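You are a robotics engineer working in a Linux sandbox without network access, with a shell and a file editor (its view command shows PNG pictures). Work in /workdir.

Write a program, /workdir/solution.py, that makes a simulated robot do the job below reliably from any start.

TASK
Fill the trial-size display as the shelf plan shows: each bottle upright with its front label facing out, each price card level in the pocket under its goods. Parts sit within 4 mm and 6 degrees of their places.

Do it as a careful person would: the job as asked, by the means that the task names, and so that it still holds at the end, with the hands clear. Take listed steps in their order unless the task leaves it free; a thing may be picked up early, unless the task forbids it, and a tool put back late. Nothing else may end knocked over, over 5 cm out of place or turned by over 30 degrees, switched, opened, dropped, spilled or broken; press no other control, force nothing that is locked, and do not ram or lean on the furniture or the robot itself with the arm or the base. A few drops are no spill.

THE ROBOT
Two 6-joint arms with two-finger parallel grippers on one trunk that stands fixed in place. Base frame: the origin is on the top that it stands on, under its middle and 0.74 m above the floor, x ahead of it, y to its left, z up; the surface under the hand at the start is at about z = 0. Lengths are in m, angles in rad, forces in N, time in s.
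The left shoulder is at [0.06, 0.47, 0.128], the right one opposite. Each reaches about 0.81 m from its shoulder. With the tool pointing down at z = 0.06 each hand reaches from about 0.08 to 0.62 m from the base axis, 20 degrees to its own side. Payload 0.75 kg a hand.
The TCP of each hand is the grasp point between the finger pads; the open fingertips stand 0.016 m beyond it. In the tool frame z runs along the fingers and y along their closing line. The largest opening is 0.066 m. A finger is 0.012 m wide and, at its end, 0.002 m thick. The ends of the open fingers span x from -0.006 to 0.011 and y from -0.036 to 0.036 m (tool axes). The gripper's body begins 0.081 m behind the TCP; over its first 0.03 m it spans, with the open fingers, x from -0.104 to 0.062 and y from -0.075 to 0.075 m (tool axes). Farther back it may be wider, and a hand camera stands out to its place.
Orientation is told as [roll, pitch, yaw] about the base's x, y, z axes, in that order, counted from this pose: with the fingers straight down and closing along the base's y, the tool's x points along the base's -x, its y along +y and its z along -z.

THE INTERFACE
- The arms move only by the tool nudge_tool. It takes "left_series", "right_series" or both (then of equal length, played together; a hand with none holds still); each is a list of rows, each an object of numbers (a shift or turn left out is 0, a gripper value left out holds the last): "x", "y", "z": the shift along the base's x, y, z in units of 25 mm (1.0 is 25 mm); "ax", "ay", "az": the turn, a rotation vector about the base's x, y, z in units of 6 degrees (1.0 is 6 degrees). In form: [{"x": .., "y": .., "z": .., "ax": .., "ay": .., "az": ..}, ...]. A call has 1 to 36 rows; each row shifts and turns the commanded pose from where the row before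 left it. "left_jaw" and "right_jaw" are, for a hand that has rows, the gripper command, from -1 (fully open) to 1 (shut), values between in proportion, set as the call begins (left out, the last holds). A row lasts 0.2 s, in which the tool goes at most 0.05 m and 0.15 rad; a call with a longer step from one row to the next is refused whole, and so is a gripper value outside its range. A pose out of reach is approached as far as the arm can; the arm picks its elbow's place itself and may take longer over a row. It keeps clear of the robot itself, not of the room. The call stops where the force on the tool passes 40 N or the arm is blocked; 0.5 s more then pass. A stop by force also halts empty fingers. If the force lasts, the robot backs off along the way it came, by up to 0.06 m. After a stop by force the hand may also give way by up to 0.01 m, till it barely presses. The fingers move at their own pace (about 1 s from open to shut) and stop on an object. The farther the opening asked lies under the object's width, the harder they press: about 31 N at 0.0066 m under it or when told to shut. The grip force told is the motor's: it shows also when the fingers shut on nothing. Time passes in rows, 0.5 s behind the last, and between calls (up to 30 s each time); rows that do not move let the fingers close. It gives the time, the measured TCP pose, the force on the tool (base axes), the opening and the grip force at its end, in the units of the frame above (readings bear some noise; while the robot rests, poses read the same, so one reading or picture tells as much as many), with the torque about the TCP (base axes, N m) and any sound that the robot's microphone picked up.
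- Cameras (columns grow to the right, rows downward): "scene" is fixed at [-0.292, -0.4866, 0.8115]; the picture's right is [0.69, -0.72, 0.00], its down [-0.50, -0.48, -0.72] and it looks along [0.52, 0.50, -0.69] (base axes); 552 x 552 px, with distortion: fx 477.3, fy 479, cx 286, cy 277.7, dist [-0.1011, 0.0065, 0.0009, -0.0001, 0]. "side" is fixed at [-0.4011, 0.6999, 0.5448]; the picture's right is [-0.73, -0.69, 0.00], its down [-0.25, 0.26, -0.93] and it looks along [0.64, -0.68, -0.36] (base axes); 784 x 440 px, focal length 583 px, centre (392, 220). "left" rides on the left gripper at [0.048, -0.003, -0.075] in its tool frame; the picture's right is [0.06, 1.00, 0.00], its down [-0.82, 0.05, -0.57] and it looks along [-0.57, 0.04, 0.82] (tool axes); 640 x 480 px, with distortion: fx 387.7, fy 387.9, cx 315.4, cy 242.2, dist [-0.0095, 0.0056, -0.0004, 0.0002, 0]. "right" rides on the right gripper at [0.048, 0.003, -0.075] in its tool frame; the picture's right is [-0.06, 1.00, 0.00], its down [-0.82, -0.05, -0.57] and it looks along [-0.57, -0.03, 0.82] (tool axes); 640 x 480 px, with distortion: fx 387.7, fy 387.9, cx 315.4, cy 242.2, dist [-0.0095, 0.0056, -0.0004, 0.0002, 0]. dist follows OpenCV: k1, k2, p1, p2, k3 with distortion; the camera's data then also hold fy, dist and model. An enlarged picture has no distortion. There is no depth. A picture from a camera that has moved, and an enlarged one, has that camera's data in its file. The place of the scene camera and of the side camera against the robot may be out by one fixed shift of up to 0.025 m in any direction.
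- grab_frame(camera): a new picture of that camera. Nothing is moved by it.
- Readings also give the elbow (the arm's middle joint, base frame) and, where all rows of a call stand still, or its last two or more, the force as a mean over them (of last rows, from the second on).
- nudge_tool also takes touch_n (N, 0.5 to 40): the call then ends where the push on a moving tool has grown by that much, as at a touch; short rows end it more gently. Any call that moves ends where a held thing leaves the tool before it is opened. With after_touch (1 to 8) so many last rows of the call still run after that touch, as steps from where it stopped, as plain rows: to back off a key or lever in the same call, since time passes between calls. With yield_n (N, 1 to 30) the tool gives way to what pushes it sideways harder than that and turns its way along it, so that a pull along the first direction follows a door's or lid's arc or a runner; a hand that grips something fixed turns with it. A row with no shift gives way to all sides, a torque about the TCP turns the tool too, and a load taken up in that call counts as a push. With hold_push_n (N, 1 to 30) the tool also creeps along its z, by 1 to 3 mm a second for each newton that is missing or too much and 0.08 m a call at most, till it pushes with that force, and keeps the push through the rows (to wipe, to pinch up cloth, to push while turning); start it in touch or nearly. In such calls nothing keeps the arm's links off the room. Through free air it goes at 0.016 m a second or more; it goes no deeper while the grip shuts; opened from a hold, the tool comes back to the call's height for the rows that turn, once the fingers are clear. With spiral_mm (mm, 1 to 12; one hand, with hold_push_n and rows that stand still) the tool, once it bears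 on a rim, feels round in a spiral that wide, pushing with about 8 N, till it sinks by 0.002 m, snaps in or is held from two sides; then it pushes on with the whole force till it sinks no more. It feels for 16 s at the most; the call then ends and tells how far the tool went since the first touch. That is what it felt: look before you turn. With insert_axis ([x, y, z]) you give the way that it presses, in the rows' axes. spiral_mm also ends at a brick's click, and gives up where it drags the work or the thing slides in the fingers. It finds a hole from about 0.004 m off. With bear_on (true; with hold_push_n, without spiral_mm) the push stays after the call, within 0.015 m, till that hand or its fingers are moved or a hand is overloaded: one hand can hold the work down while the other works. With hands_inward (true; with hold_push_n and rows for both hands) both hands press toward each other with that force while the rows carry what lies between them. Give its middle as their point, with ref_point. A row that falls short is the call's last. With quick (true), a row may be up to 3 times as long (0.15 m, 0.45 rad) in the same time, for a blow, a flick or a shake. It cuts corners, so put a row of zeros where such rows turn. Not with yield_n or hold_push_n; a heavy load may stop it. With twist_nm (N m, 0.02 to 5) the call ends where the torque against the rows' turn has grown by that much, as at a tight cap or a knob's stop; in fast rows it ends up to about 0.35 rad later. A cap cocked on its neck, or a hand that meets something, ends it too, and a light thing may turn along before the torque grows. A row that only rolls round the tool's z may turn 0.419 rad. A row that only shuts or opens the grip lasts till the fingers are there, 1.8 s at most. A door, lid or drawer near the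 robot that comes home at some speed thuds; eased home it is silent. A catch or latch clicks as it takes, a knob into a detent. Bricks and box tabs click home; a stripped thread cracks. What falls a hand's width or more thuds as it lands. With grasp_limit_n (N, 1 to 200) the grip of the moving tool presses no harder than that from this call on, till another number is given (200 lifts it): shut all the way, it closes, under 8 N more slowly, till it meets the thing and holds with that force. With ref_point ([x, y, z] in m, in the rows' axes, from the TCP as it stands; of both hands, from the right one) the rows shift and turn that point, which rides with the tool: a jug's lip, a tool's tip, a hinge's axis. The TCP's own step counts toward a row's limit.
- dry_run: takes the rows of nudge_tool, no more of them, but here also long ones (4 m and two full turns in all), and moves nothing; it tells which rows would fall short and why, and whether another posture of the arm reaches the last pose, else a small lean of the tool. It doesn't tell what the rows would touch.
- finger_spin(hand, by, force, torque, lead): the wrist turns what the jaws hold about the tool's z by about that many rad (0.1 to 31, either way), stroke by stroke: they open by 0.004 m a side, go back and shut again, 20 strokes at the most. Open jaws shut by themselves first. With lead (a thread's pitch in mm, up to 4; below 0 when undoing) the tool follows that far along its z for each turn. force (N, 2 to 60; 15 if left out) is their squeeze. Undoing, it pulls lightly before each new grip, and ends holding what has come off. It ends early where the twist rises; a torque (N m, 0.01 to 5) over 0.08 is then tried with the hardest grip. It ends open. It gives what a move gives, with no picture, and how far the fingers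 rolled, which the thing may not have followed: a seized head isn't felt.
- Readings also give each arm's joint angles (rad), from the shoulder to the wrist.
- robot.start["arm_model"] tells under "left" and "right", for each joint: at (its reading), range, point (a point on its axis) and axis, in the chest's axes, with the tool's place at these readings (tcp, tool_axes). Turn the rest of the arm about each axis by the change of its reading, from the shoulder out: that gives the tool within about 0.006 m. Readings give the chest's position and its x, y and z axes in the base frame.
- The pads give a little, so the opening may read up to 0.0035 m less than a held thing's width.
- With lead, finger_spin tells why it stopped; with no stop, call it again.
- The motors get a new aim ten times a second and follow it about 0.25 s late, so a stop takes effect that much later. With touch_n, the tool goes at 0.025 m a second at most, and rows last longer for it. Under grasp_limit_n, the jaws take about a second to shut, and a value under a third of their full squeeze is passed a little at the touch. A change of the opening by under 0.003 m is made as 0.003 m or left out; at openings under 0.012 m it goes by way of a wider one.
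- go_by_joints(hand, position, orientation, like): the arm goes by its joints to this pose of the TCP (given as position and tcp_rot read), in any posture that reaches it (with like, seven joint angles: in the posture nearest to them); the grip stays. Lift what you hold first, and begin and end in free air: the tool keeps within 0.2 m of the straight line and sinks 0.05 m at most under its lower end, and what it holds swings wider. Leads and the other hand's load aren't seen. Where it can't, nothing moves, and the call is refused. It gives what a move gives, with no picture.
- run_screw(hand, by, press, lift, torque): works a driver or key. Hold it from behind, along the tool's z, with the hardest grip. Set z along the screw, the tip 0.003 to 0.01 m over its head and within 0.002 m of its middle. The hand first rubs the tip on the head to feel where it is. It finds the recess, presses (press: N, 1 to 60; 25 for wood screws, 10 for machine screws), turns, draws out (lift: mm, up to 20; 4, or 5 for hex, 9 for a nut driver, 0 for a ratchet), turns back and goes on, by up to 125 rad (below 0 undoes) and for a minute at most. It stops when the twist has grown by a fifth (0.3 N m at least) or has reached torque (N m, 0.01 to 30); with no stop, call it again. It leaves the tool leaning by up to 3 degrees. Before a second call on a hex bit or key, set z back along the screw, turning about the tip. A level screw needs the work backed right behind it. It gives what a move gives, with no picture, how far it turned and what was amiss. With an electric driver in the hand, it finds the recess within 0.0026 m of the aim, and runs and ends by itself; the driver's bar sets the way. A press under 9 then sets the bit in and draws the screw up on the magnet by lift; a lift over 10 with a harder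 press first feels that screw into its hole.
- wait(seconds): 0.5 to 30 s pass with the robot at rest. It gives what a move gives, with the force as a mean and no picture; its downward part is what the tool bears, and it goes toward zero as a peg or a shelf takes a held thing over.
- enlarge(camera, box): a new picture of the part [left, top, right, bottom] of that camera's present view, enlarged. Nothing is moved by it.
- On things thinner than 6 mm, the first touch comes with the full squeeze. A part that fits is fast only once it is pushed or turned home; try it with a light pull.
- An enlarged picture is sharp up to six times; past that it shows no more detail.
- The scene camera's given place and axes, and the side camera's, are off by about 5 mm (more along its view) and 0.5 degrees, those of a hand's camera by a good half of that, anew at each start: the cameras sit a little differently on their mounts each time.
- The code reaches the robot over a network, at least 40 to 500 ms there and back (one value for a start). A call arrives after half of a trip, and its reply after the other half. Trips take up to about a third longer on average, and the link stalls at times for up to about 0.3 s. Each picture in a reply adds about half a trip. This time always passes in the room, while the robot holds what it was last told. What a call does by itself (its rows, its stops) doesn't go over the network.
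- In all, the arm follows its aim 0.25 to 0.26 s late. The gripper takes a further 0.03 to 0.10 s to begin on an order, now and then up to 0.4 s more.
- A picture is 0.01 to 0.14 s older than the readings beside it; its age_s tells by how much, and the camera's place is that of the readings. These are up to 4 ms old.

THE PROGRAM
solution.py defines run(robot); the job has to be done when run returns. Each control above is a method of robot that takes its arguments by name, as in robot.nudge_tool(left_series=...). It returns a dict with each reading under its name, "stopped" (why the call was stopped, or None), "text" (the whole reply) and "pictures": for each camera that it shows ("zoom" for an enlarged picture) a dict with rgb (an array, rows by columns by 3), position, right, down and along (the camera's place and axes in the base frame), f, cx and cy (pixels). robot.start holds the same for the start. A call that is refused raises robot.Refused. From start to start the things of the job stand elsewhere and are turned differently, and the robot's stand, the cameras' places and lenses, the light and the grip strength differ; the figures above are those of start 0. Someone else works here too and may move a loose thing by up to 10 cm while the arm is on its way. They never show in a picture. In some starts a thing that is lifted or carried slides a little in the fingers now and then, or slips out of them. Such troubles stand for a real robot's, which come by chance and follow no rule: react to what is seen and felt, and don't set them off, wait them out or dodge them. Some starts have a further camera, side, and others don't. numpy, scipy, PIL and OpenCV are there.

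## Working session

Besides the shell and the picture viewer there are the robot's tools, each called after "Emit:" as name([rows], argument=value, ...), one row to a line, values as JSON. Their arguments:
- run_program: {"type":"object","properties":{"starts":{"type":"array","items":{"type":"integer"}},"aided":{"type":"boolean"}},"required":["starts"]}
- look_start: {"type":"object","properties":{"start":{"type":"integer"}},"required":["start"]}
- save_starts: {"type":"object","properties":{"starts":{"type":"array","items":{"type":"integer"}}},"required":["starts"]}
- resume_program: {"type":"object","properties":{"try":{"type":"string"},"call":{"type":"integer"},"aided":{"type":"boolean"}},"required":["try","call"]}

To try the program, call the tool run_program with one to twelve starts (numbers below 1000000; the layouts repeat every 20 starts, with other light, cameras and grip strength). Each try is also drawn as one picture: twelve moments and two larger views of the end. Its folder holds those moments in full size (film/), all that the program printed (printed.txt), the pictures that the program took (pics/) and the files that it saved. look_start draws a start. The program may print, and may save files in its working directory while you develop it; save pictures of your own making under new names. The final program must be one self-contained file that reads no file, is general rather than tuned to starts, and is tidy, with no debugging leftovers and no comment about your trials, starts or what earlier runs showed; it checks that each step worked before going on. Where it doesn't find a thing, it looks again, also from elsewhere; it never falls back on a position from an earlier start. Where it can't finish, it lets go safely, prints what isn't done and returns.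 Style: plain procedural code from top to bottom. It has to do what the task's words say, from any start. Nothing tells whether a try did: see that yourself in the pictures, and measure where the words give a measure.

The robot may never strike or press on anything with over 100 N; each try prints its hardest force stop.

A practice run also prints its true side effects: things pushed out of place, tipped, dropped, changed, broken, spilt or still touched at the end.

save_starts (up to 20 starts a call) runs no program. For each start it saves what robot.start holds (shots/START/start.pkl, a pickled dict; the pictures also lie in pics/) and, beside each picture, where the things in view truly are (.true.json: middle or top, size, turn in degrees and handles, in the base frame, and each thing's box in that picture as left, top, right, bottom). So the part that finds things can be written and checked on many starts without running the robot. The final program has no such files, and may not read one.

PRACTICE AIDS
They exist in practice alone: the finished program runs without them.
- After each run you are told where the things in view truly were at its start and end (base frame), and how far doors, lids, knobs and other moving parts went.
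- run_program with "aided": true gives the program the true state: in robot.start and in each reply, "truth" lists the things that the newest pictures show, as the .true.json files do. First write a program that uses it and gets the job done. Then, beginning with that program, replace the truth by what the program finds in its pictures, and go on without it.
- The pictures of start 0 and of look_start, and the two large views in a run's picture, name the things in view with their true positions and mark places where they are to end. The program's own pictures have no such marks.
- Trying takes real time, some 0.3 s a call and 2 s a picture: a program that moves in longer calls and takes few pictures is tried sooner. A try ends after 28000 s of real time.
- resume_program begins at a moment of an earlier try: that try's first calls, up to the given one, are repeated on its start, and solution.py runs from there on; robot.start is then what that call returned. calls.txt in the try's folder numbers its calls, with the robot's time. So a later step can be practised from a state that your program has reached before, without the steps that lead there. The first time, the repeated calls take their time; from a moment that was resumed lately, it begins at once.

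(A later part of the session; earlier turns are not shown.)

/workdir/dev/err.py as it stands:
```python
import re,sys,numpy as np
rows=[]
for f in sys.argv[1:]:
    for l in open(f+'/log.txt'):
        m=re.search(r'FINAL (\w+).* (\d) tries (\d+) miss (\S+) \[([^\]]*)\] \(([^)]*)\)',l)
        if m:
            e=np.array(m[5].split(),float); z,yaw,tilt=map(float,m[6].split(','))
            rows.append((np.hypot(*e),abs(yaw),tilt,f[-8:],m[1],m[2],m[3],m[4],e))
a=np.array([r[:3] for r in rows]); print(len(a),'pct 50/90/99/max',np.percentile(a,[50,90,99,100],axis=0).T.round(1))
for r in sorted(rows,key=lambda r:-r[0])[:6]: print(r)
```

Emit:
run_program(starts=[165,171,197,180,185,177,182,196,183,188], aided=true)

```text
start 165: the program ran to its end; ended at 2422 s after 1131 calls; force stops 0; side effects: none; picture: runs/028_start165/film.png
truly, at the start (base frame, m): trial floor cleaner bottle middle [0.266, -0.212, 0.073], turned -68.0 degrees; trial floor cleaner bottle middle [0.382, 0.424, 0.073], turned -113.0 degrees; trial floor cleaner price card middle [0.202, 0.084, 0.031], turned -90.0 degrees; trial disinfectant bottle middle [0.224, 0.352, 0.023], turned 18.0 degrees; trial disinfectant bottle middle [0.481, -0.186, 0.066], turned 179.0 degrees; trial disinfectant price card middle [0.202, 0.268, 0.031], turned -90.0 degrees; trial toilet cleaner bottle middle [0.391, -0.091, 0.075], turned -109.0 degrees; trial toilet cleaner bottle middle [0.285, 0.387, 0.075], turned -91.0 degrees; trial toilet cleaner price card middle [0.202, -0.008, 0.031], turned -90.0 degrees; trial bathroom cleaner bottle middle [0.322, -0.11, 0.073], turned -6.0 degrees; trial bathroom cleaner bottle middle [0.471, 0.42, 0.073], turned -14.0 degrees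; trial bathroom cleaner price card middle [0.202, 0.176, 0.031], turned -90.0 degrees; lavender tester bottle middle [0.3, -0.305, 0.046], turned -78.0 degrees; lime tester bottle middle [0.38, -0.305, 0.046], turned -110.0 degrees; sandal tester bottle middle [0.22, -0.305, 0.046], turned -82.0 degrees; shelf plan middle [0.571, 0.137, 0.133], turned -80.0 degrees
truly, at the end (base frame, m): trial floor cleaner bottle middle [0.33, 0.264, 0.115], turned -90.0 degrees; trial floor cleaner bottle middle [0.399, 0.264, 0.145], turned -90.0 degrees; trial floor cleaner price card middle [0.281, 0.265, 0.038], turned -90.0 degrees; trial disinfectant bottle middle [0.397, 0.173, 0.138], turned -91.0 degrees; trial disinfectant bottle middle [0.329, 0.173, 0.108], turned -92.0 degrees; trial disinfectant price card middle [0.28, 0.174, 0.038], turned -90.0 degrees; trial toilet cleaner bottle middle [0.33, 0.086, 0.117], turned -90.0 degrees; trial toilet cleaner bottle middle [0.397, 0.085, 0.147], turned -91.0 degrees; trial toilet cleaner price card middle [0.281, 0.085, 0.038], turned -90.0 degrees; trial bathroom cleaner bottle middle [0.398, -0.005, 0.145], turned -91.0 degrees; trial bathroom cleaner bottle middle [0.329, -0.005, 0.115], turned -90.0 degrees; trial bathroom cleaner price card middle [0.28, -0.006, 0.038], turned -90.0 degrees; tester card middle [0.201, -0.56, 0.033], turned -90.0 degrees; green spray cap middle [0.235, -0.38, 0.013], turned -90.0 degrees; sandal tester bottle middle [0.22, -0.305, 0.046], turned -82.0 degrees; orange spray cap middle [0.295, -0.38, 0.013], turned -90.0 degrees
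pick: the floor cleaner bottle is not where it was
Recovering from a mishap with the floor cleaner bottle.
pick: the disinfectant bottle is not where it was
Recovering from a mishap with the disinfectant bottle.
mem 373 cpu 282 pics 336 calls 1131 time 2421.2

start 171: the program ran to its end; ended at 1928 s after 1023 calls; force stops 0; side effects: none; picture: runs/028_start171/film.png
truly, at the start (base frame, m): trial floor cleaner bottle middle [0.202, -0.206, 0.073], turned 9.0 degrees; trial floor cleaner bottle middle [0.373, 0.388, 0.073], turned 95.0 degrees; trial floor cleaner price card middle [0.202, 0.034, 0.031], turned -90.0 degrees; trial disinfectant bottle middle [0.252, 0.301, 0.066], turned 174.0 degrees; trial disinfectant bottle middle [0.484, -0.207, 0.066], turned 176.0 degrees; trial disinfectant price card middle [0.202, 0.218, 0.031], turned -90.0 degrees; trial toilet cleaner bottle middle [0.373, -0.21, 0.075], turned -104.0 degrees; trial toilet cleaner bottle middle [0.308, 0.388, 0.075], turned -74.0 degrees; trial toilet cleaner price card middle [0.202, -0.058, 0.031], turned -90.0 degrees; trial bathroom cleaner bottle middle [0.294, -0.218, 0.073], turned 85.0 degrees; trial bathroom cleaner bottle middle [0.499, 0.389, 0.073], turned -121.0 degrees; trial bathroom cleaner price card middle [0.202, 0.126, 0.031], turned -90.0 degrees; shelf plan middle [0.565, 0.08, 0.133], turned -90.0 degrees; lavender tester bottle middle [0.3, -0.355, 0.046], turned -78.0 degrees; lime tester bottle middle [0.38, -0.355, 0.046], turned -110.0 degrees; sandal tester bottle middle [0.22, -0.355, 0.046], turned -82.0 degrees
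truly, at the end (base frame, m): trial floor cleaner bottle middle [0.33, 0.215, 0.115], turned -90.0 degrees; trial floor cleaner bottle middle [0.397, 0.215, 0.145], turned -90.0 degrees; trial floor cleaner price card middle [0.28, 0.215, 0.038], turned -90.0 degrees; trial disinfectant bottle middle [0.398, 0.124, 0.138], turned -90.0 degrees; trial disinfectant bottle middle [0.329, 0.126, 0.108], turned -91.0 degrees; trial disinfectant price card middle [0.28, 0.125, 0.038], turned -90.0 degrees; trial toilet cleaner bottle middle [0.33, 0.036, 0.117], turned -90.0 degrees; trial toilet cleaner bottle middle [0.398, 0.034, 0.147], turned -90.0 degrees; trial toilet cleaner price card middle [0.281, 0.035, 0.038], turned -90.0 degrees; trial bathroom cleaner bottle middle [0.398, -0.055, 0.145], turned -89.0 degrees; trial bathroom cleaner bottle middle [0.329, -0.056, 0.115], turned -90.0 degrees; trial bathroom cleaner price card middle [0.28, -0.054, 0.038], turned -90.0 degrees; tester card middle [0.201, -0.61, 0.033], turned -90.0 degrees; sandal tester bottle middle [0.22, -0.355, 0.046], turned -82.0 degrees; green spray cap middle [0.235, -0.43, 0.013], turned -90.0 degrees; orange spray cap middle [0.295, -0.43, 0.013], turned -90.0 degrees
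pick: the floor cleaner bottle is not where it was
Recovering from a mishap with the floor cleaner bottle.
pick: the toilet cleaner bottle is not where it was
Recovering from a mishap with the toilet cleaner bottle.
mem 327 cpu 137 pics 308 calls 1023 time 1927.9

start 197: the program ran to its end; ended at 2098 s after 1135 calls; force stops 0; side effects: none; picture: runs/028_start197/film.png
truly, at the start (base frame, m): trial floor cleaner bottle middle [0.145, -0.008, 0.073], turned -59.0 degrees; trial floor cleaner bottle middle [0.389, 0.417, 0.073], turned -126.0 degrees; trial floor cleaner price card middle [0.202, 0.134, 0.031], turned -90.0 degrees; trial disinfectant bottle middle [0.23, 0.439, 0.023], turned 151.0 degrees; trial disinfectant bottle middle [0.541, -0.087, 0.066], turned 97.0 degrees; trial disinfectant price card middle [0.202, 0.318, 0.031], turned -90.0 degrees; trial toilet cleaner bottle middle [0.37, -0.131, 0.075], turned -106.0 degrees; trial toilet cleaner bottle middle [0.307, 0.452, 0.075], turned 100.0 degrees; trial toilet cleaner price card middle [0.202, 0.042, 0.031], turned -90.0 degrees; trial bathroom cleaner bottle middle [0.278, -0.041, 0.073], turned 103.0 degrees; trial bathroom cleaner bottle middle [0.499, 0.476, 0.073], turned -136.0 degrees; trial bathroom cleaner price card middle [0.202, 0.226, 0.031], turned -90.0 degrees; shelf plan middle [0.56, 0.184, 0.133], turned -95.0 degrees; tester card middle [0.201, -0.51, 0.033], turned -90.0 degrees; tester leaflet middle [0.534, -0.51, 0.133], turned -90.0 degrees; orange spray cap middle [0.295, -0.33, 0.013], turned -90.0 degrees
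truly, at the end (base frame, m): trial floor cleaner bottle middle [0.397, 0.314, 0.145], turned -90.0 degrees; trial floor cleaner bottle middle [0.33, 0.315, 0.115], turned -90.0 degrees; trial floor cleaner price card middle [0.281, 0.315, 0.038], turned -90.0 degrees; trial disinfectant bottle middle [0.397, 0.223, 0.138], turned -92.0 degrees; trial disinfectant bottle middle [0.329, 0.224, 0.108], turned -90.0 degrees; trial disinfectant price card middle [0.281, 0.225, 0.038], turned -90.0 degrees; trial toilet cleaner bottle middle [0.33, 0.135, 0.117], turned -90.0 degrees; trial toilet cleaner bottle middle [0.397, 0.135, 0.147], turned -91.0 degrees; trial toilet cleaner price card middle [0.281, 0.134, 0.038], turned -90.0 degrees; trial bathroom cleaner bottle middle [0.328, 0.045, 0.115], turned -91.0 degrees; trial bathroom cleaner bottle middle [0.398, 0.044, 0.145], turned -92.0 degrees; trial bathroom cleaner price card middle [0.28, 0.044, 0.038], turned -90.0 degrees; tester card middle [0.201, -0.51, 0.033], turned -90.0 degrees; green spray cap middle [0.235, -0.33, 0.013], turned -90.0 degrees; orange spray cap middle [0.295, -0.33, 0.013], turned -90.0 degrees; sandal tester bottle middle [0.22, -0.255, 0.046], turned -82.0 degrees
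pick: the left arm stopped: out of reach
Recovering from a mishap with the disinfectant bottle.
pick: the left arm stopped: out of reach
Recovering from a mishap with the disinfectant bottle.
pick: the disinfectant bottle is not to be seen in the fingers
Recovering from a mishap with the disinfectant bottle.
pick: the floor cleaner bottle is not where it was
Recovering from a mishap with the floor cleaner bottle.
pick: the toilet cleaner bottle is not where it was
Recovering from a mishap with the toilet cleaner bottle.
mem 349 cpu 251 pics 362 calls 1135 time 2098.2

start 180: the program ran to its end; ended at 2217 s after 1225 calls; force stops 0; side effects: none; picture: runs/028_start180/film.png
truly, at the start (base frame, m): trial floor cleaner bottle middle [0.073, -0.242, 0.073], turned 119.0 degrees; trial floor cleaner bottle middle [0.37, 0.285, 0.073], turned 94.0 degrees; trial floor cleaner price card middle [0.202, -0.066, 0.031], turned -90.0 degrees; trial disinfectant bottle middle [0.191, 0.272, 0.066], turned 12.0 degrees; trial disinfectant bottle middle [0.458, -0.311, 0.066], turned 177.0 degrees; trial disinfectant price card middle [0.202, 0.118, 0.031], turned -90.0 degrees; trial toilet cleaner bottle middle [0.369, -0.335, 0.075], turned -107.0 degrees; trial toilet cleaner bottle middle [0.3, 0.245, 0.075], turned -74.0 degrees; trial toilet cleaner price card middle [0.202, -0.158, 0.031], turned -90.0 degrees; trial bathroom cleaner bottle middle [0.238, -0.175, 0.073], turned 92.0 degrees; trial bathroom cleaner bottle middle [0.471, 0.286, 0.073], turned -152.0 degrees; trial bathroom cleaner price card middle [0.202, 0.026, 0.031], turned -90.0 degrees; lavender tester bottle middle [0.3, -0.455, 0.046], turned -78.0 degrees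; lime tester bottle middle [0.38, -0.455, 0.046], turned -110.0 degrees; sandal tester bottle middle [0.22, -0.455, 0.046], turned -82.0 degrees; orange spray cap middle [0.295, -0.53, 0.013], turned -90.0 degrees
truly, at the end (base frame, m): trial floor cleaner bottle middle [0.329, 0.115, 0.115], turned -91.0 degrees; trial floor cleaner bottle middle [0.397, 0.115, 0.145], turned -91.0 degrees; trial floor cleaner price card middle [0.281, 0.114, 0.038], turned -90.0 degrees; trial disinfectant bottle middle [0.397, 0.024, 0.138], turned -90.0 degrees; trial disinfectant bottle middle [0.328, 0.026, 0.108], turned -91.0 degrees; trial disinfectant price card middle [0.281, 0.026, 0.038], turned -90.0 degrees; trial toilet cleaner bottle middle [0.399, -0.063, 0.147], turned -90.0 degrees; trial toilet cleaner bottle middle [0.33, -0.067, 0.117], turned -90.0 degrees; trial toilet cleaner price card middle [0.281, -0.066, 0.038], turned -90.0 degrees; trial bathroom cleaner bottle middle [0.398, -0.154, 0.145], turned -89.0 degrees; trial bathroom cleaner bottle middle [0.33, -0.154, 0.115], turned -89.0 degrees; trial bathroom cleaner price card middle [0.28, -0.155, 0.038], turned -90.0 degrees; sandal tester bottle middle [0.22, -0.455, 0.046], turned -82.0 degrees; green spray cap middle [0.235, -0.53, 0.013], turned -90.0 degrees; lavender tester bottle middle [0.3, -0.455, 0.046], turned -78.0 degrees; orange spray cap middle [0.295, -0.53, 0.013], turned -90.0 degrees
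pick: the disinfectant bottle is not where it was
Recovering from a mishap with the disinfectant bottle.
pick: the toilet cleaner bottle is not where it was
Recovering from a mishap with the toilet cleaner bottle.
pick: the bathroom cleaner bottle is not to be seen where it was
Recovering from a mishap with the bathroom cleaner bottle.
pick: the bathroom cleaner bottle is not to be seen where it was
Recovering from a mishap with the bathroom cleaner bottle.
mem 346 cpu 220 pics 366 calls 1225 time 2216.9

start 185: the program ran to its end; ended at 2422 s after 1159 calls; force stops 0; side effects: none; picture: runs/028_start185/film.png
truly, at the start (base frame, m): trial floor cleaner bottle middle [0.266, -0.212, 0.073], turned -68.0 degrees; trial floor cleaner bottle middle [0.382, 0.424, 0.073], turned -113.0 degrees; trial floor cleaner price card middle [0.202, 0.084, 0.031], turned -90.0 degrees; trial disinfectant bottle middle [0.224, 0.352, 0.023], turned 18.0 degrees; trial disinfectant bottle middle [0.481, -0.186, 0.066], turned 179.0 degrees; trial disinfectant price card middle [0.202, 0.268, 0.031], turned -90.0 degrees; trial toilet cleaner bottle middle [0.391, -0.091, 0.075], turned -109.0 degrees; trial toilet cleaner bottle middle [0.285, 0.387, 0.075], turned -91.0 degrees; trial toilet cleaner price card middle [0.202, -0.008, 0.031], turned -90.0 degrees; trial bathroom cleaner bottle middle [0.322, -0.11, 0.073], turned -6.0 degrees; trial bathroom cleaner bottle middle [0.471, 0.42, 0.073], turned -14.0 degrees; trial bathroom cleaner price card middle [0.202, 0.176, 0.031], turned -90.0 degrees; shelf plan middle [0.571, 0.137, 0.133], turned -80.0 degrees; lime tester bottle middle [0.38, -0.305, 0.046], turned -110.0 degrees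; lavender tester bottle middle [0.3, -0.305, 0.046], turned -78.0 degrees; sandal tester bottle middle [0.22, -0.305, 0.046], turned -82.0 degrees
truly, at the end (base frame, m): trial floor cleaner bottle middle [0.33, 0.265, 0.115], turned -90.0 degrees; trial floor cleaner bottle middle [0.398, 0.265, 0.145], turned -90.0 degrees; trial floor cleaner price card middle [0.281, 0.266, 0.038], turned -90.0 degrees; trial disinfectant bottle middle [0.397, 0.174, 0.138], turned -91.0 degrees; trial disinfectant bottle middle [0.329, 0.175, 0.108], turned -91.0 degrees; trial disinfectant price card middle [0.28, 0.174, 0.038], turned -90.0 degrees; trial toilet cleaner bottle middle [0.329, 0.085, 0.117], turned -90.0 degrees; trial toilet cleaner bottle middle [0.398, 0.084, 0.147], turned -91.0 degrees; trial toilet cleaner price card middle [0.28, 0.086, 0.038], turned -90.0 degrees; trial bathroom cleaner bottle middle [0.33, -0.005, 0.115], turned -89.0 degrees; trial bathroom cleaner bottle middle [0.395, -0.005, 0.145], turned -90.0 degrees; trial bathroom cleaner price card middle [0.28, -0.005, 0.038], turned -90.0 degrees; tester card middle [0.201, -0.56, 0.033], turned -90.0 degrees; green spray cap middle [0.235, -0.38, 0.013], turned -90.0 degrees; sandal tester bottle middle [0.22, -0.305, 0.046], turned -82.0 degrees; orange spray cap middle [0.295, -0.38, 0.013], turned -90.0 degrees
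pick: the floor cleaner bottle is not where it was
Recovering from a mishap with the floor cleaner bottle.
pick: the bathroom cleaner bottle is not where it was
Recovering from a mishap with the bathroom cleaner bottle.
mem 368 cpu 298 pics 352 calls 1159 time 2421.7

start 177: the program ran to its end; ended at 2408 s after 1162 calls; force stops 0; side effects: none; picture: runs/028_start177/film.png
truly, at the start (base frame, m): trial floor cleaner bottle middle [0.145, -0.008, 0.073], turned -59.0 degrees; trial floor cleaner bottle middle [0.389, 0.417, 0.073], turned -126.0 degrees; trial floor cleaner price card middle [0.202, 0.134, 0.031], turned -90.0 degrees; trial disinfectant bottle middle [0.23, 0.439, 0.023], turned 151.0 degrees; trial disinfectant bottle middle [0.541, -0.087, 0.066], turned 97.0 degrees; trial disinfectant price card middle [0.202, 0.318, 0.031], turned -90.0 degrees; trial toilet cleaner bottle middle [0.37, -0.131, 0.075], turned -106.0 degrees; trial toilet cleaner bottle middle [0.307, 0.452, 0.075], turned 100.0 degrees; trial toilet cleaner price card middle [0.202, 0.042, 0.031], turned -90.0 degrees; trial bathroom cleaner bottle middle [0.278, -0.041, 0.073], turned 103.0 degrees; trial bathroom cleaner bottle middle [0.499, 0.476, 0.073], turned -136.0 degrees; trial bathroom cleaner price card middle [0.202, 0.226, 0.031], turned -90.0 degrees; tester card middle [0.201, -0.51, 0.033], turned -90.0 degrees; tester leaflet middle [0.534, -0.51, 0.133], turned -90.0 degrees; shelf plan middle [0.56, 0.184, 0.133], turned -95.0 degrees; orange spray cap middle [0.295, -0.33, 0.013], turned -90.0 degrees
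truly, at the end (base frame, m): trial floor cleaner bottle middle [0.33, 0.315, 0.115], turned -90.0 degrees; trial floor cleaner bottle middle [0.396, 0.314, 0.145], turned -91.0 degrees; trial floor cleaner price card middle [0.281, 0.314, 0.038], turned -90.0 degrees; trial disinfectant bottle middle [0.396, 0.224, 0.138], turned -90.0 degrees; trial disinfectant bottle middle [0.329, 0.224, 0.108], turned -90.0 degrees; trial disinfectant price card middle [0.28, 0.224, 0.038], turned -90.0 degrees; trial toilet cleaner bottle middle [0.331, 0.134, 0.117], turned -90.0 degrees; trial toilet cleaner bottle middle [0.397, 0.134, 0.147], turned -90.0 degrees; trial toilet cleaner price card middle [0.28, 0.134, 0.038], turned -90.0 degrees; trial bathroom cleaner bottle middle [0.33, 0.046, 0.115], turned -91.0 degrees; trial bathroom cleaner bottle middle [0.397, 0.045, 0.145], turned -90.0 degrees; trial bathroom cleaner price card middle [0.281, 0.045, 0.038], turned -90.0 degrees; tester card middle [0.201, -0.51, 0.033], turned -90.0 degrees; green spray cap middle [0.235, -0.33, 0.013], turned -90.0 degrees; orange spray cap middle [0.295, -0.33, 0.013], turned -90.0 degrees; sandal tester bottle middle [0.22, -0.255, 0.046], turned -82.0 degrees
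pick: the left arm stopped: out of reach
Recovering from a mishap with the disinfectant bottle.
pick: the left arm stopped: out of reach
Recovering from a mishap with the disinfectant bottle.
pick: the bathroom cleaner bottle is not where it was
Recovering from a mishap with the bathroom cleaner bottle.
pick: the disinfectant bottle is not where it was
Recovering from a mishap with the disinfectant bottle.
pick: the bathroom cleaner bottle is not where it was
Recovering from a mishap with the bathroom cleaner bottle.
mem 340 cpu 202 pics 349 calls 1162 time 2407.7

start 182: the program ran to its end; ended at 2305 s after 1288 calls; force stops 0; side effects: none; picture: runs/028_start182/film.png
truly, at the start (base frame, m): trial floor cleaner bottle middle [0.118, -0.145, 0.073], turned -69.0 degrees; trial floor cleaner bottle middle [0.384, 0.3, 0.073], turned -73.0 degrees; trial floor cleaner price card middle [0.202, -0.016, 0.031], turned -90.0 degrees; trial disinfectant bottle middle [0.122, 0.198, 0.066], turned 71.0 degrees; trial disinfectant bottle middle [0.525, -0.259, 0.066], turned -158.0 degrees; trial disinfectant price card middle [0.202, 0.168, 0.031], turned -90.0 degrees; trial toilet cleaner bottle middle [0.369, -0.256, 0.075], turned 44.0 degrees; trial toilet cleaner bottle middle [0.28, 0.309, 0.075], turned -96.0 degrees; trial toilet cleaner price card middle [0.202, -0.108, 0.031], turned -90.0 degrees; trial bathroom cleaner bottle middle [0.21, -0.196, 0.073], turned 78.0 degrees; trial bathroom cleaner bottle middle [0.466, 0.289, 0.073], turned -96.0 degrees; trial bathroom cleaner price card middle [0.202, 0.076, 0.031], turned -90.0 degrees; lavender tester bottle middle [0.3, -0.405, 0.046], turned -78.0 degrees; lime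 tester bottle middle [0.38, -0.405, 0.046], turned -110.0 degrees; sandal tester bottle middle [0.22, -0.405, 0.046], turned -82.0 degrees; shelf plan middle [0.59, 0.03, 0.133], turned -86.0 degrees
truly, at the end (base frame, m): trial floor cleaner bottle middle [0.329, 0.165, 0.115], turned -90.0 degrees; trial floor cleaner bottle middle [0.397, 0.165, 0.145], turned -90.0 degrees; trial floor cleaner price card middle [0.281, 0.165, 0.038], turned -90.0 degrees; trial disinfectant bottle middle [0.397, 0.074, 0.138], turned -91.0 degrees; trial disinfectant bottle middle [0.329, 0.077, 0.108], turned -89.0 degrees; trial disinfectant price card middle [0.281, 0.075, 0.038], turned -90.0 degrees; trial toilet cleaner bottle middle [0.33, -0.015, 0.117], turned -89.0 degrees; trial toilet cleaner bottle middle [0.398, -0.015, 0.147], turned -89.0 degrees; trial toilet cleaner price card middle [0.281, -0.015, 0.038], turned -90.0 degrees; trial bathroom cleaner bottle middle [0.398, -0.104, 0.145], turned -89.0 degrees; trial bathroom cleaner bottle middle [0.327, -0.103, 0.115], turned -89.0 degrees; trial bathroom cleaner price card middle [0.28, -0.105, 0.038], turned -90.0 degrees; sandal tester bottle middle [0.22, -0.405, 0.046], turned -82.0 degrees; green spray cap middle [0.235, -0.48, 0.013], turned -90.0 degrees; lavender tester bottle middle [0.3, -0.405, 0.046], turned -78.0 degrees; tester card middle [0.201, -0.66, 0.033], turned -90.0 degrees
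park: the left arm stopped: out of reach
park: the left arm cannot get there
park: the left arm cannot get there
pick: the toilet cleaner bottle is not where it was
Recovering from a mishap with the toilet cleaner bottle.
park: the left arm cannot get there
pick: the floor cleaner bottle is not where it was
Recovering from a mishap with the floor cleaner bottle.
pick: the disinfectant bottle is not to be seen where it was
Recovering from a mishap with the disinfectant bottle.
park: the left arm cannot get there
park: the left arm cannot get there
park: the left arm cannot get there
park: the left arm cannot get there
pick: the left arm cannot get there
Recovering from a mishap with the bathroom cleaner bottle.
park: the left arm cannot get there
park: the left arm cannot get there
look_closer: the left arm cannot get there
park: the left arm cannot get there
park: the left arm cannot get there
mem 345 cpu 252 pics 356 calls 1288 time 2305.0

start 196: the program ran to its end; ended at 2052 s after 934 calls; force stops 0; side effects: none; picture: runs/028_start196/film.png
truly, at the start (base frame, m): trial floor cleaner bottle middle [0.127, -0.253, 0.073], turned -41.0 degrees; trial floor cleaner bottle middle [0.38, 0.245, 0.073], turned 75.0 degrees; trial floor cleaner price card middle [0.202, -0.066, 0.031], turned -90.0 degrees; trial disinfectant bottle middle [0.109, 0.161, 0.066], turned 42.0 degrees; trial disinfectant bottle middle [0.522, -0.294, 0.066], turned -156.0 degrees; trial disinfectant price card middle [0.202, 0.118, 0.031], turned -90.0 degrees; trial toilet cleaner bottle middle [0.369, -0.278, 0.075], turned -136.0 degrees; trial toilet cleaner bottle middle [0.295, 0.231, 0.075], turned 33.0 degrees; trial toilet cleaner price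 card middle [0.202, -0.158, 0.031], turned -90.0 degrees; trial bathroom cleaner bottle middle [0.256, -0.305, 0.073], turned 45.0 degrees; trial bathroom cleaner bottle middle [0.502, 0.28, 0.073], turned -136.0 degrees; trial bathroom cleaner price card middle [0.202, 0.026, 0.031], turned -90.0 degrees; sandal tester bottle middle [0.22, -0.455, 0.046], turned -82.0 degrees; lavender tester bottle middle [0.3, -0.455, 0.046], turned -78.0 degrees; lime tester bottle middle [0.38, -0.455, 0.046], turned -110.0 degrees; green spray cap middle [0.235, -0.53, 0.013], turned -90.0 degrees
truly, at the end (base frame, m): trial floor cleaner bottle middle [0.328, 0.115, 0.115], turned -90.0 degrees; trial floor cleaner bottle middle [0.397, 0.115, 0.145], turned -90.0 degrees; trial floor cleaner price card middle [0.28, 0.115, 0.038], turned -90.0 degrees; trial disinfectant bottle middle [0.398, 0.025, 0.138], turned -90.0 degrees; trial disinfectant bottle middle [0.329, 0.027, 0.108], turned -89.0 degrees; trial disinfectant price card middle [0.281, 0.026, 0.038], turned -90.0 degrees; trial toilet cleaner bottle middle [0.398, -0.065, 0.147], turned -90.0 degrees; trial toilet cleaner bottle middle [0.329, -0.065, 0.117], turned -89.0 degrees; trial toilet cleaner price card middle [0.281, -0.064, 0.038], turned -90.0 degrees; trial bathroom cleaner bottle middle [0.398, -0.154, 0.145], turned -90.0 degrees; trial bathroom cleaner bottle middle [0.33, -0.154, 0.115], turned -89.0 degrees; trial bathroom cleaner price card middle [0.281, -0.155, 0.038], turned -90.0 degrees; sandal tester bottle middle [0.22, -0.455, 0.046], turned -82.0 degrees; green spray cap middle [0.235, -0.53, 0.013], turned -90.0 degrees; lavender tester bottle middle [0.3, -0.455, 0.046], turned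 -78.0 degrees; orange spray cap middle [0.295, -0.53, 0.013], turned -90.0 degrees
pick: the toilet cleaner bottle is not where it was
Recovering from a mishap with the toilet cleaner bottle.
pick: the bathroom cleaner bottle is not where it was
Recovering from a mishap with the bathroom cleaner bottle.
mem 369 cpu 195 pics 257 calls 934 time 2051.2

start 183: the program ran to its end; ended at 1835 s after 1001 calls; force stops 0; side effects: none; picture: runs/028_start183/film.png
truly, at the start (base frame, m): trial floor cleaner bottle middle [0.21, -0.209, 0.073], turned -57.0 degrees; trial floor cleaner bottle middle [0.386, 0.382, 0.073], turned 141.0 degrees; trial floor cleaner price card middle [0.202, 0.034, 0.031], turned -90.0 degrees; trial disinfectant bottle middle [0.078, 0.223, 0.066], turned 68.0 degrees; trial disinfectant bottle middle [0.498, -0.204, 0.066], turned 174.0 degrees; trial disinfectant price card middle [0.202, 0.218, 0.031], turned -90.0 degrees; trial toilet cleaner bottle middle [0.368, -0.222, 0.075], turned -134.0 degrees; trial toilet cleaner bottle middle [0.283, 0.34, 0.075], turned -95.0 degrees; trial toilet cleaner price card middle [0.202, -0.058, 0.031], turned -90.0 degrees; trial bathroom cleaner bottle middle [0.246, -0.114, 0.073], turned 74.0 degrees; trial bathroom cleaner bottle middle [0.471, 0.371, 0.073], turned -157.0 degrees; trial bathroom cleaner price card middle [0.202, 0.126, 0.031], turned -90.0 degrees; shelf plan middle [0.569, 0.087, 0.133], turned -90.0 degrees; lavender tester bottle middle [0.3, -0.355, 0.046], turned -78.0 degrees; sandal tester bottle middle [0.22, -0.355, 0.046], turned -82.0 degrees; lime tester bottle middle [0.38, -0.355, 0.046], turned -110.0 degrees
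truly, at the end (base frame, m): trial floor cleaner bottle middle [0.329, 0.215, 0.115], turned -91.0 degrees; trial floor cleaner bottle middle [0.397, 0.215, 0.145], turned -90.0 degrees; trial floor cleaner price card middle [0.281, 0.215, 0.038], turned -90.0 degrees; trial disinfectant bottle middle [0.398, 0.124, 0.138], turned -91.0 degrees; trial disinfectant bottle middle [0.329, 0.126, 0.108], turned -90.0 degrees; trial disinfectant price card middle [0.281, 0.125, 0.038], turned -90.0 degrees; trial toilet cleaner bottle middle [0.329, 0.035, 0.117], turned -90.0 degrees; trial toilet cleaner bottle middle [0.396, 0.035, 0.147], turned -90.0 degrees; trial toilet cleaner price card middle [0.281, 0.034, 0.038], turned -90.0 degrees; trial bathroom cleaner bottle middle [0.398, -0.054, 0.145], turned -90.0 degrees; trial bathroom cleaner bottle middle [0.328, -0.055, 0.115], turned -89.0 degrees; trial bathroom cleaner price card middle [0.28, -0.056, 0.038], turned -90.0 degrees; tester card middle [0.201, -0.61, 0.033], turned -90.0 degrees; green spray cap middle [0.235, -0.43, 0.013], turned -90.0 degrees; sandal tester bottle middle [0.22, -0.355, 0.046], turned -82.0 degrees; orange spray cap middle [0.295, -0.43, 0.013], turned -90.0 degrees
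pick: the floor cleaner bottle is not where it was
Recovering from a mishap with the floor cleaner bottle.
pick: the disinfectant bottle is not where it was
Recovering from a mishap with the disinfectant bottle.
mem 338 cpu 158 pics 278 calls 1001 time 1834.5

start 188: the program ran to its end; ended at 2500 s after 1115 calls; force stops 0; side effects: none; picture: runs/028_start188/film.png
truly, at the start (base frame, m): trial floor cleaner bottle middle [0.195, -0.219, 0.073], turned -56.0 degrees; trial floor cleaner bottle middle [0.385, 0.378, 0.073], turned 62.0 degrees; trial floor cleaner price card middle [0.202, 0.034, 0.031], turned -90.0 degrees; trial disinfectant bottle middle [0.235, 0.371, 0.066], turned 23.0 degrees; trial disinfectant bottle middle [0.515, -0.199, 0.066], turned -128.0 degrees; trial disinfectant price card middle [0.202, 0.218, 0.031], turned -90.0 degrees; trial toilet cleaner bottle middle [0.365, -0.191, 0.075], turned -109.0 degrees; trial toilet cleaner bottle middle [0.31, 0.336, 0.075], turned -70.0 degrees; trial toilet cleaner price card middle [0.202, -0.058, 0.031], turned -90.0 degrees; trial bathroom cleaner bottle middle [0.276, -0.232, 0.073], turned 95.0 degrees; trial bathroom cleaner bottle middle [0.569, 0.342, 0.073], turned -123.0 degrees; trial bathroom cleaner price card middle [0.202, 0.126, 0.031], turned -90.0 degrees; lime tester bottle middle [0.38, -0.355, 0.046], turned -110.0 degrees; lavender tester bottle middle [0.3, -0.355, 0.046], turned -78.0 degrees; sandal tester bottle middle [0.22, -0.355, 0.046], turned -82.0 degrees; shelf plan middle [0.578, 0.077, 0.133], turned -89.0 degrees
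truly, at the end (base frame, m): trial floor cleaner bottle middle [0.329, 0.214, 0.115], turned -91.0 degrees; trial floor cleaner bottle middle [0.398, 0.214, 0.145], turned -91.0 degrees; trial floor cleaner price card middle [0.28, 0.216, 0.038], turned -90.0 degrees; trial disinfectant bottle middle [0.397, 0.124, 0.138], turned -91.0 degrees; trial disinfectant bottle middle [0.329, 0.126, 0.108], turned -90.0 degrees; trial disinfectant price card middle [0.28, 0.124, 0.038], turned -90.0 degrees; trial toilet cleaner bottle middle [0.329, 0.035, 0.117], turned -90.0 degrees; trial toilet cleaner bottle middle [0.398, 0.035, 0.147], turned -89.0 degrees; trial toilet cleaner price card middle [0.281, 0.035, 0.038], turned -90.0 degrees; trial bathroom cleaner bottle middle [0.398, -0.054, 0.145], turned -90.0 degrees; trial bathroom cleaner bottle middle [0.33, -0.054, 0.115], turned -90.0 degrees; trial bathroom cleaner price card middle [0.281, -0.055, 0.038], turned -90.0 degrees; tester card middle [0.201, -0.61, 0.033], turned -90.0 degrees; sandal tester bottle middle [0.22, -0.355, 0.046], turned -82.0 degrees; green spray cap middle [0.235, -0.43, 0.013], turned -90.0 degrees; orange spray cap middle [0.295, -0.43, 0.013], turned -90.0 degrees
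pick: the floor cleaner bottle is not where it was
Recovering from a mishap with the floor cleaner bottle.
pick: the toilet cleaner bottle is not where it was
Recovering from a mishap with the toilet cleaner bottle.
mem 335 cpu 169 pics 327 calls 1115 time 2499.0
```

```bash
cd /workdir && python3 dev/err.py runs/028_* | tail -15; grep -n -i "out of reach\|cannot" runs/028_start182/log.txt | head -30; cat src/e_motion.py
```

```text
120 pct 50/90/99/max [[1.  1.6 2.6 3. ]
 [0.  1.  2.  2. ]
 [0.  1.  2.  3. ]]
(np.float64(3.047950130825634), 1.0, 0.0, 'start182', 'bathroom', '2', '2', '0.66', array([-2.3,  2. ]))
(np.float64(2.6248809496813372), 0.0, 0.0, 'start180', 'toilet', '1', '2', '0.50', array([1.7, 2. ]))
(np.float64(2.3), 0.0, 0.0, 'start185', 'bathroom', '1', '2', '0.41', array([-2.3,  0. ]))
(np.float64(2.118962010041709), 0.0, 0.0, 'start180', 'toilet', '2', '1', '0.51', array([ 0.7, -2. ]))
(np.float64(2.0223748416156684), 1.0, 0.0, 'start165', 'disinfectant', '1', '3', '0.35', array([-0.3, -2. ]))
(np.float64(2.0223748416156684), 2.0, 0.0, 'start165', 'disinfectant', '2', '2', '0.34', array([-0.3, -2. ]))
87:530 STOP call 214 None [('left_contact_force', [1.9, 1.0, 2.9]), ('left_gripper_force', 0.0), ('left hand out of reach, approached as far as the arm can', 'row 25 (row 25: joint 5 at its end (1 is at the shoulder); short by 0.004 m and 0.017 rad)'), ('right_contact_force', [1.7, 5.6, 0.4]), ('right_gripper_force', 0.1)]
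88:530 PRINT park: the left arm stopped: out of reach
110:638 PRINT park: the left arm cannot get there
132:741 PRINT park: the left arm cannot get there
196:1027 PRINT park: the left arm cannot get there
321:1555 PRINT park: the left arm cannot get there
366:1777 PRINT park: the left arm cannot get there
393:1903 PRINT park: the left arm cannot get there
462:2272 PRINT park: the left arm cannot get there
467:2286 PRINT pick: the left arm cannot get there
469:2286 PRINT park: the left arm cannot get there
472:2290 PRINT park: the left arm cannot get there
476:2299 PRINT look_closer: the left arm cannot get there
482:2299 PRINT park: the left arm cannot get there
492:2302 PRINT park: the left arm cannot get there


# ---------------------------------------------------------------- keeping clear

def chain(start, end, radii):
    """Balls of these radii (mm), evenly spread from start to end."""
    points = np.moveaxis(np.linspace(start, end, len(radii)), 0, -2)
    return np.concatenate([points, np.broadcast_to(np.array(radii)[:, None] * MM, points.shape[:-1] + (1,))], -1)


def moved_balls(T, balls):
    points = apply(T, balls[:, :3])
    return np.concatenate([points, np.broadcast_to(balls[:, 3:], points.shape[:-1] + (1,))], -1)


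HAND_BALLS = np.vstack([balls_at(grid([-4, 19], np.linspace(-58, 58, 6), [-97]), 20),
                        balls_at([(-80, 0, -108), (-45, 0, -110), (50, 0, -84), (0, 0, -140)], [34, 28, 16, 38])])
ROBOT_BALLS = np.vstack([chain((0, 0, .02), (-.005, 0, .08), [58, 45]), chain((-.015, 0, .13), (-.14, 0, .63), [30] * 12),
                         *[chain(shoulder * [1, 1, -.2], shoulder, [115, 70, 60]) for shoulder in SHOULDERS.values()]])


def hand_balls(gap):
    fingers = [(x, side * (gap / 2 / MM + y), z, radius) for side in (-1, 1)
               for x, y, z, radius in ((4, 1.5, 11, 5.5), (5, 2.5, 1, 8), (5, 4, -14, 11), (6, 7, -34, 15), (7, 11, -60, 20))]
    return np.vstack([np.array(fingers) * MM, HAND_BALLS])


def arm_balls(arm, q, gap):
    elbow, wrist, _ = elbow_and_wrist(arm.name, q + arm.errors[:6])
    links = chain(wrist + arm.errors[6:9], elbow + arm.errors[6:9], [48, 45, 38, 32, 35, 45, 68])
    return np.concatenate([moved_balls(true_tool(arm, q), hand_balls(gap)), links], -2)


def robot_balls(arms):
    balls = [ROBOT_BALLS]
    for arm in arms:
        shoulder, q = SHOULDERS[arm.name] + arm.errors[6:9], arm.q + arm.errors[:6]
        corner = shoulder + about(2, q[0]) @ about(1, q[1]) @ (UPPER_ARM * UP)
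        balls += [arm_balls(arm, arm.q, arm.gap), chain(shoulder, corner, [40, 38, 36, 36, 36, 36, 40, 50])]
    return np.vstack(balls)


def room_around(balls, boxes, others):
    """For each set of balls, its least distance from the top, from the boxes and from the other balls."""
    frames, corners = boxes
    flat = balls.reshape(-1, 4).astype(np.float32)
    nearest = flat[:, 2].copy()
    for frame, (low, high) in zip(frames.astype(np.float32), corners.astype(np.float32)):
        local = frame[:3, :3] @ flat[:, :3].T + frame[:3, 3:]
        outside = np.maximum(np.maximum(low[:, None] - local, local - high[:, None]), 0)
        nearest = np.minimum(nearest, np.sqrt((outside * outside).sum(0)))
    others = others.astype(np.float32)
    for first in range(0, len(flat), 10000):
        part = slice(first, first + 10000)
        squares = (flat[part, :3] ** 2).sum(1)[:, None] - 2 * flat[part, :3] @ others[:, :3].T + (others[:, :3] ** 2).sum(1)
        nearest[part] = np.minimum(nearest[part], (np.sqrt(abs(squares)) - others[:, 3]).min(1))
    return (nearest - flat[:, 3]).reshape(balls.shape[:-1]).min(-1)


def solids(world, but=None):
    return [thing for thing in world.fixtures + world.parts if thing is not but]


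def obstacles(world, but=None):
    return box_set(solids(world, but) + world.no_go)


def clearance(world, arm, q):
    """How much room the arm and what it holds would have at each of these joint readings."""
    balls = arm_balls(arm, q, arm.gap)
    if arm.held:
        balls = np.concatenate([balls, moved_balls(true_tool(arm, q) @ arm.grip, arm.held.model.balls)], -2)
    return room_around(balls, obstacles(world, arm.held), robot_balls([other_arm(world, arm)]))


def other_arm(world, arm):
    return world.arms[world.arms[0] is arm]


def play(q):
    """How far the joints are from the ends of their ranges."""
    return np.minimum(q - JOINT_RANGES[:, 0], JOINT_RANGES[:, 1] - q).min(-1)


def joint_line(start, end):
    return np.linspace(start, end, int(length((end - start) * LEVERS) / .012) + 3)


def toll(room):
    """How many times its length a way counts where it leaves this much room."""
    return 1 + (1.3 * MARGIN / np.maximum(room, 2 * MM)) ** 3


def waypoints(arm, ends, count):
    """Joint readings, scattered over the space between and round these two, through which a way might lead."""
    tools = true_tool(arm, ends)
    low, high = tools[:, :3, 3].min(0) - (.22, .12, .03), tools[:, :3, 3].max(0) + (.08, .12, .2)
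    between = true_tool(arm, ends[0] + rng.random((count, 1)) * (ends[1] - ends[0]))
    between[:, :3, 3] = rng.uniform(low, high, (count, 3))
    close = [nudged(tool, rng.normal(size=(count // 12, 6)) * [.025, .025, .025, .06, .06, .1] + [0, 0, .04, 0, 0, 0]) for tool in tools]
    above = [raised(tool, np.arange(.02, .2, .02)) for tool in tools]
    q = readings_for(arm, np.vstack([nudged(between, rng.normal(size=(count, 6)) * [0, 0, 0, .2, .2, .25]), *close, *above]))
    return q[play(q) > 0]


def cheapest_way(nodes, pairs, guesses, cost, hop):
    """The cheapest way from the first node to the second over these pairs, whose guessed costs are checked as needed."""
    costs, checked = dict(zip(map(tuple, np.sort(pairs)), guesses)), set()
    for _ in range(400):
        graph = csr_matrix((np.fromiter(costs.values(), float) + hop, np.transpose(list(costs))), (len(nodes),) * 2)
        distances, previous = dijkstra(graph, False, 1, return_predecessors=True)
        if distances[0] > 1e5:
            break
        way = [0]
        while way[-1] != 1:
            way.append(previous[way[-1]])
        fresh = {(min(pair), max(pair)) for pair in zip(way, way[1:])} - checked
        if not fresh:
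            return nodes[way]
        costs.update({pair: cost(*nodes[list(pair)]) for pair in fresh})
        checked |= fresh
    return None


def route(world, arm, goal):
    """Joint readings that lead from where the arm is to goal, by a way that is short and roomy."""
    ends = np.array([arm.q, goal])
    room = clearance(world, arm, ends)
    if room[1] < -6 * MM or play(goal) < -.1:
        raise Trouble('the %s arm cannot get there' % arm.name)

    def least(q, margin, widening):
        return np.minimum((room - 2 * MM + widening * length((q[:, None] - ends) * LEVERS)).min(1), margin)

    def cost(start, end):
        q = joint_line(start, end)
        gaps = clearance(world, arm, q)
        return length((end - start) * LEVERS) * toll(gaps).mean() + 1e6 * (gaps < least(q, 6 * MM, .05)).any()

    direct = joint_line(*ends)
    if (clearance(world, arm, direct) > least(direct, 2 * MARGIN, .3)).all():
        return [goal]
    for count in (2500, 6000, 12000):
        nodes = waypoints(arm, ends, count)
        gaps = clearance(world, arm, nodes)
        free = gaps > least(nodes, 6 * MM, .05)
        nodes, tolls = np.vstack([ends, nodes[free]]), toll(np.r_[room, gaps[free]])
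        spans, neighbours = cKDTree(nodes * LEVERS).query(nodes * LEVERS, range(2, min(len(nodes), 16) + 1))
        pairs = np.column_stack([np.repeat(np.arange(len(nodes)), neighbours.shape[1]), neighbours.ravel()])
        way = cheapest_way(nodes, pairs, spans.ravel() * tolls[pairs].mean(1), cost, .005)
        if way is not None:
            way = np.vstack([ends, way[1:-1]])
            pairs = np.column_stack(np.triu_indices(len(way), 1))
            return cheapest_way(way, pairs, length((way[pairs[:, 0]] - way[pairs[:, 1]]) * LEVERS), cost, .08)[1:]
    raise Trouble('no free way for the %s arm' % arm.name)


# ---------------------------------------------------------------- moving

def take_readings(world, reply):
    for arm in world.arms:
        arm.q, arm.gap = joints_for(arm.name, read_tool(reply, arm.name)), reply[arm.name + '_finger_gap']
        if arm.held:
            arm.held.T = true_tool(arm, arm.q) @ arm.grip


def command(world, arm, rows, **options):
    reply = world.robot.nudge_tool(**{arm.name + '_series': rows}, **options)
    take_readings(world, reply)
    if reply['stopped'] or any('out of reach' in key for key in reply):
        arm.aim, arm.sag = read_tool(reply, arm.name), USUAL_SAG
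        raise Trouble('the %s arm stopped: %s' % (arm.name, reply['stopped'] or 'out of reach'))


def drive(world, arm, path, speed):
    """Ease the arm along these closely spaced joint readings, leading each joint by its sag and its friction."""
    tools = tool_for(arm.name, path)
    steps = offset(tools[1:], tools[:-1])
    marks = np.r_[0, np.cumsum(np.maximum(length(steps[:, :3]) / .032, length(steps[:, 3:]) / .1))]
    order = np.arange(int(marks[-1] / speed) + 3)
    shares = np.cumsum(np.minimum(np.minimum(order + 1, len(order) - order), 3))
    q, slack, aims, rows = arm.q, 0, [], []
    for mark in shares / shares[-1] * marks[-1]:
        last, q = q, np.array([np.interp(mark, marks, joint) for joint in path.T])
        slack = np.clip(slack + (q - last) / .002, -1, 1)
        aims.append(q + arm.sag + FRICTION * slack)
    for aim in tool_for(arm.name, np.array(aims + aims[-1:] * 3 + [q + arm.sag])):
        step, arm.aim = offset(aim, arm.aim), aim
        parts = int(max(length(step[:3]) / .048, length(step[3:]) / .14)) + 1
        rows += [dict(zip(('x', 'y', 'z', 'ax', 'ay', 'az'), map(float, step / parts / ROW_UNITS)))] * parts
    for first in range(0, len(rows), 36):
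        command(world, arm, rows[first:first + 36])
    arm.sag = np.clip(arm.sag + (q - arm.q) * np.clip(marks[-1] / 3, .55, .9), -.09, .09)


def travel(world, arm, T):
    arm.fix = pose()
    for q in route(world, arm, readings_for(arm, T)):
        path = np.linspace(arm.q, q, 40)
        drive(world, arm, path, np.clip(clearance(world, arm, path).min() / .035, .3, .7 if arm.held else .9))


def glide(world, arm, T, speed=.25):
    """Move the tool in a straight line."""
    now = true_tool(arm, arm.q)
    path = readings_for(arm, nudged(now, np.outer(np.linspace(0, 1, 12), offset(T, now))))
    if play(path[-1]) < min(-.12, play(arm.q)):
        raise Trouble('out of the %s arm\'s reach' % arm.name)
    drive(world, arm, path, speed)


def settle(world, arm, T, within=.8 * MM):
    """Bring the tool to this pose, and correct what the soft joints leave over; it does not push on against something."""
    misses, sags = [], []
    for _ in range(6):
        misses.append(offset(T, true_tool(arm, arm.q)) * [1, 1, 1, .1, .1, .1])
        sags.append(arm.sag)
        if max(length(misses[-1].reshape(2, 3))) < within:
            break
        if len(misses) > 2 and length(misses[-1]) > 2 * MM and length(misses[-1] - misses[-3]) < .7 * MM:
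            arm.sag = sags[-3]
            break
        glide(world, arm, T)


def set_fingers(world, arm, gap):
    command(world, arm, [{}] * 3, **{arm.name + '_jaw': float(1 - 2 * gap / OPEN)})
```

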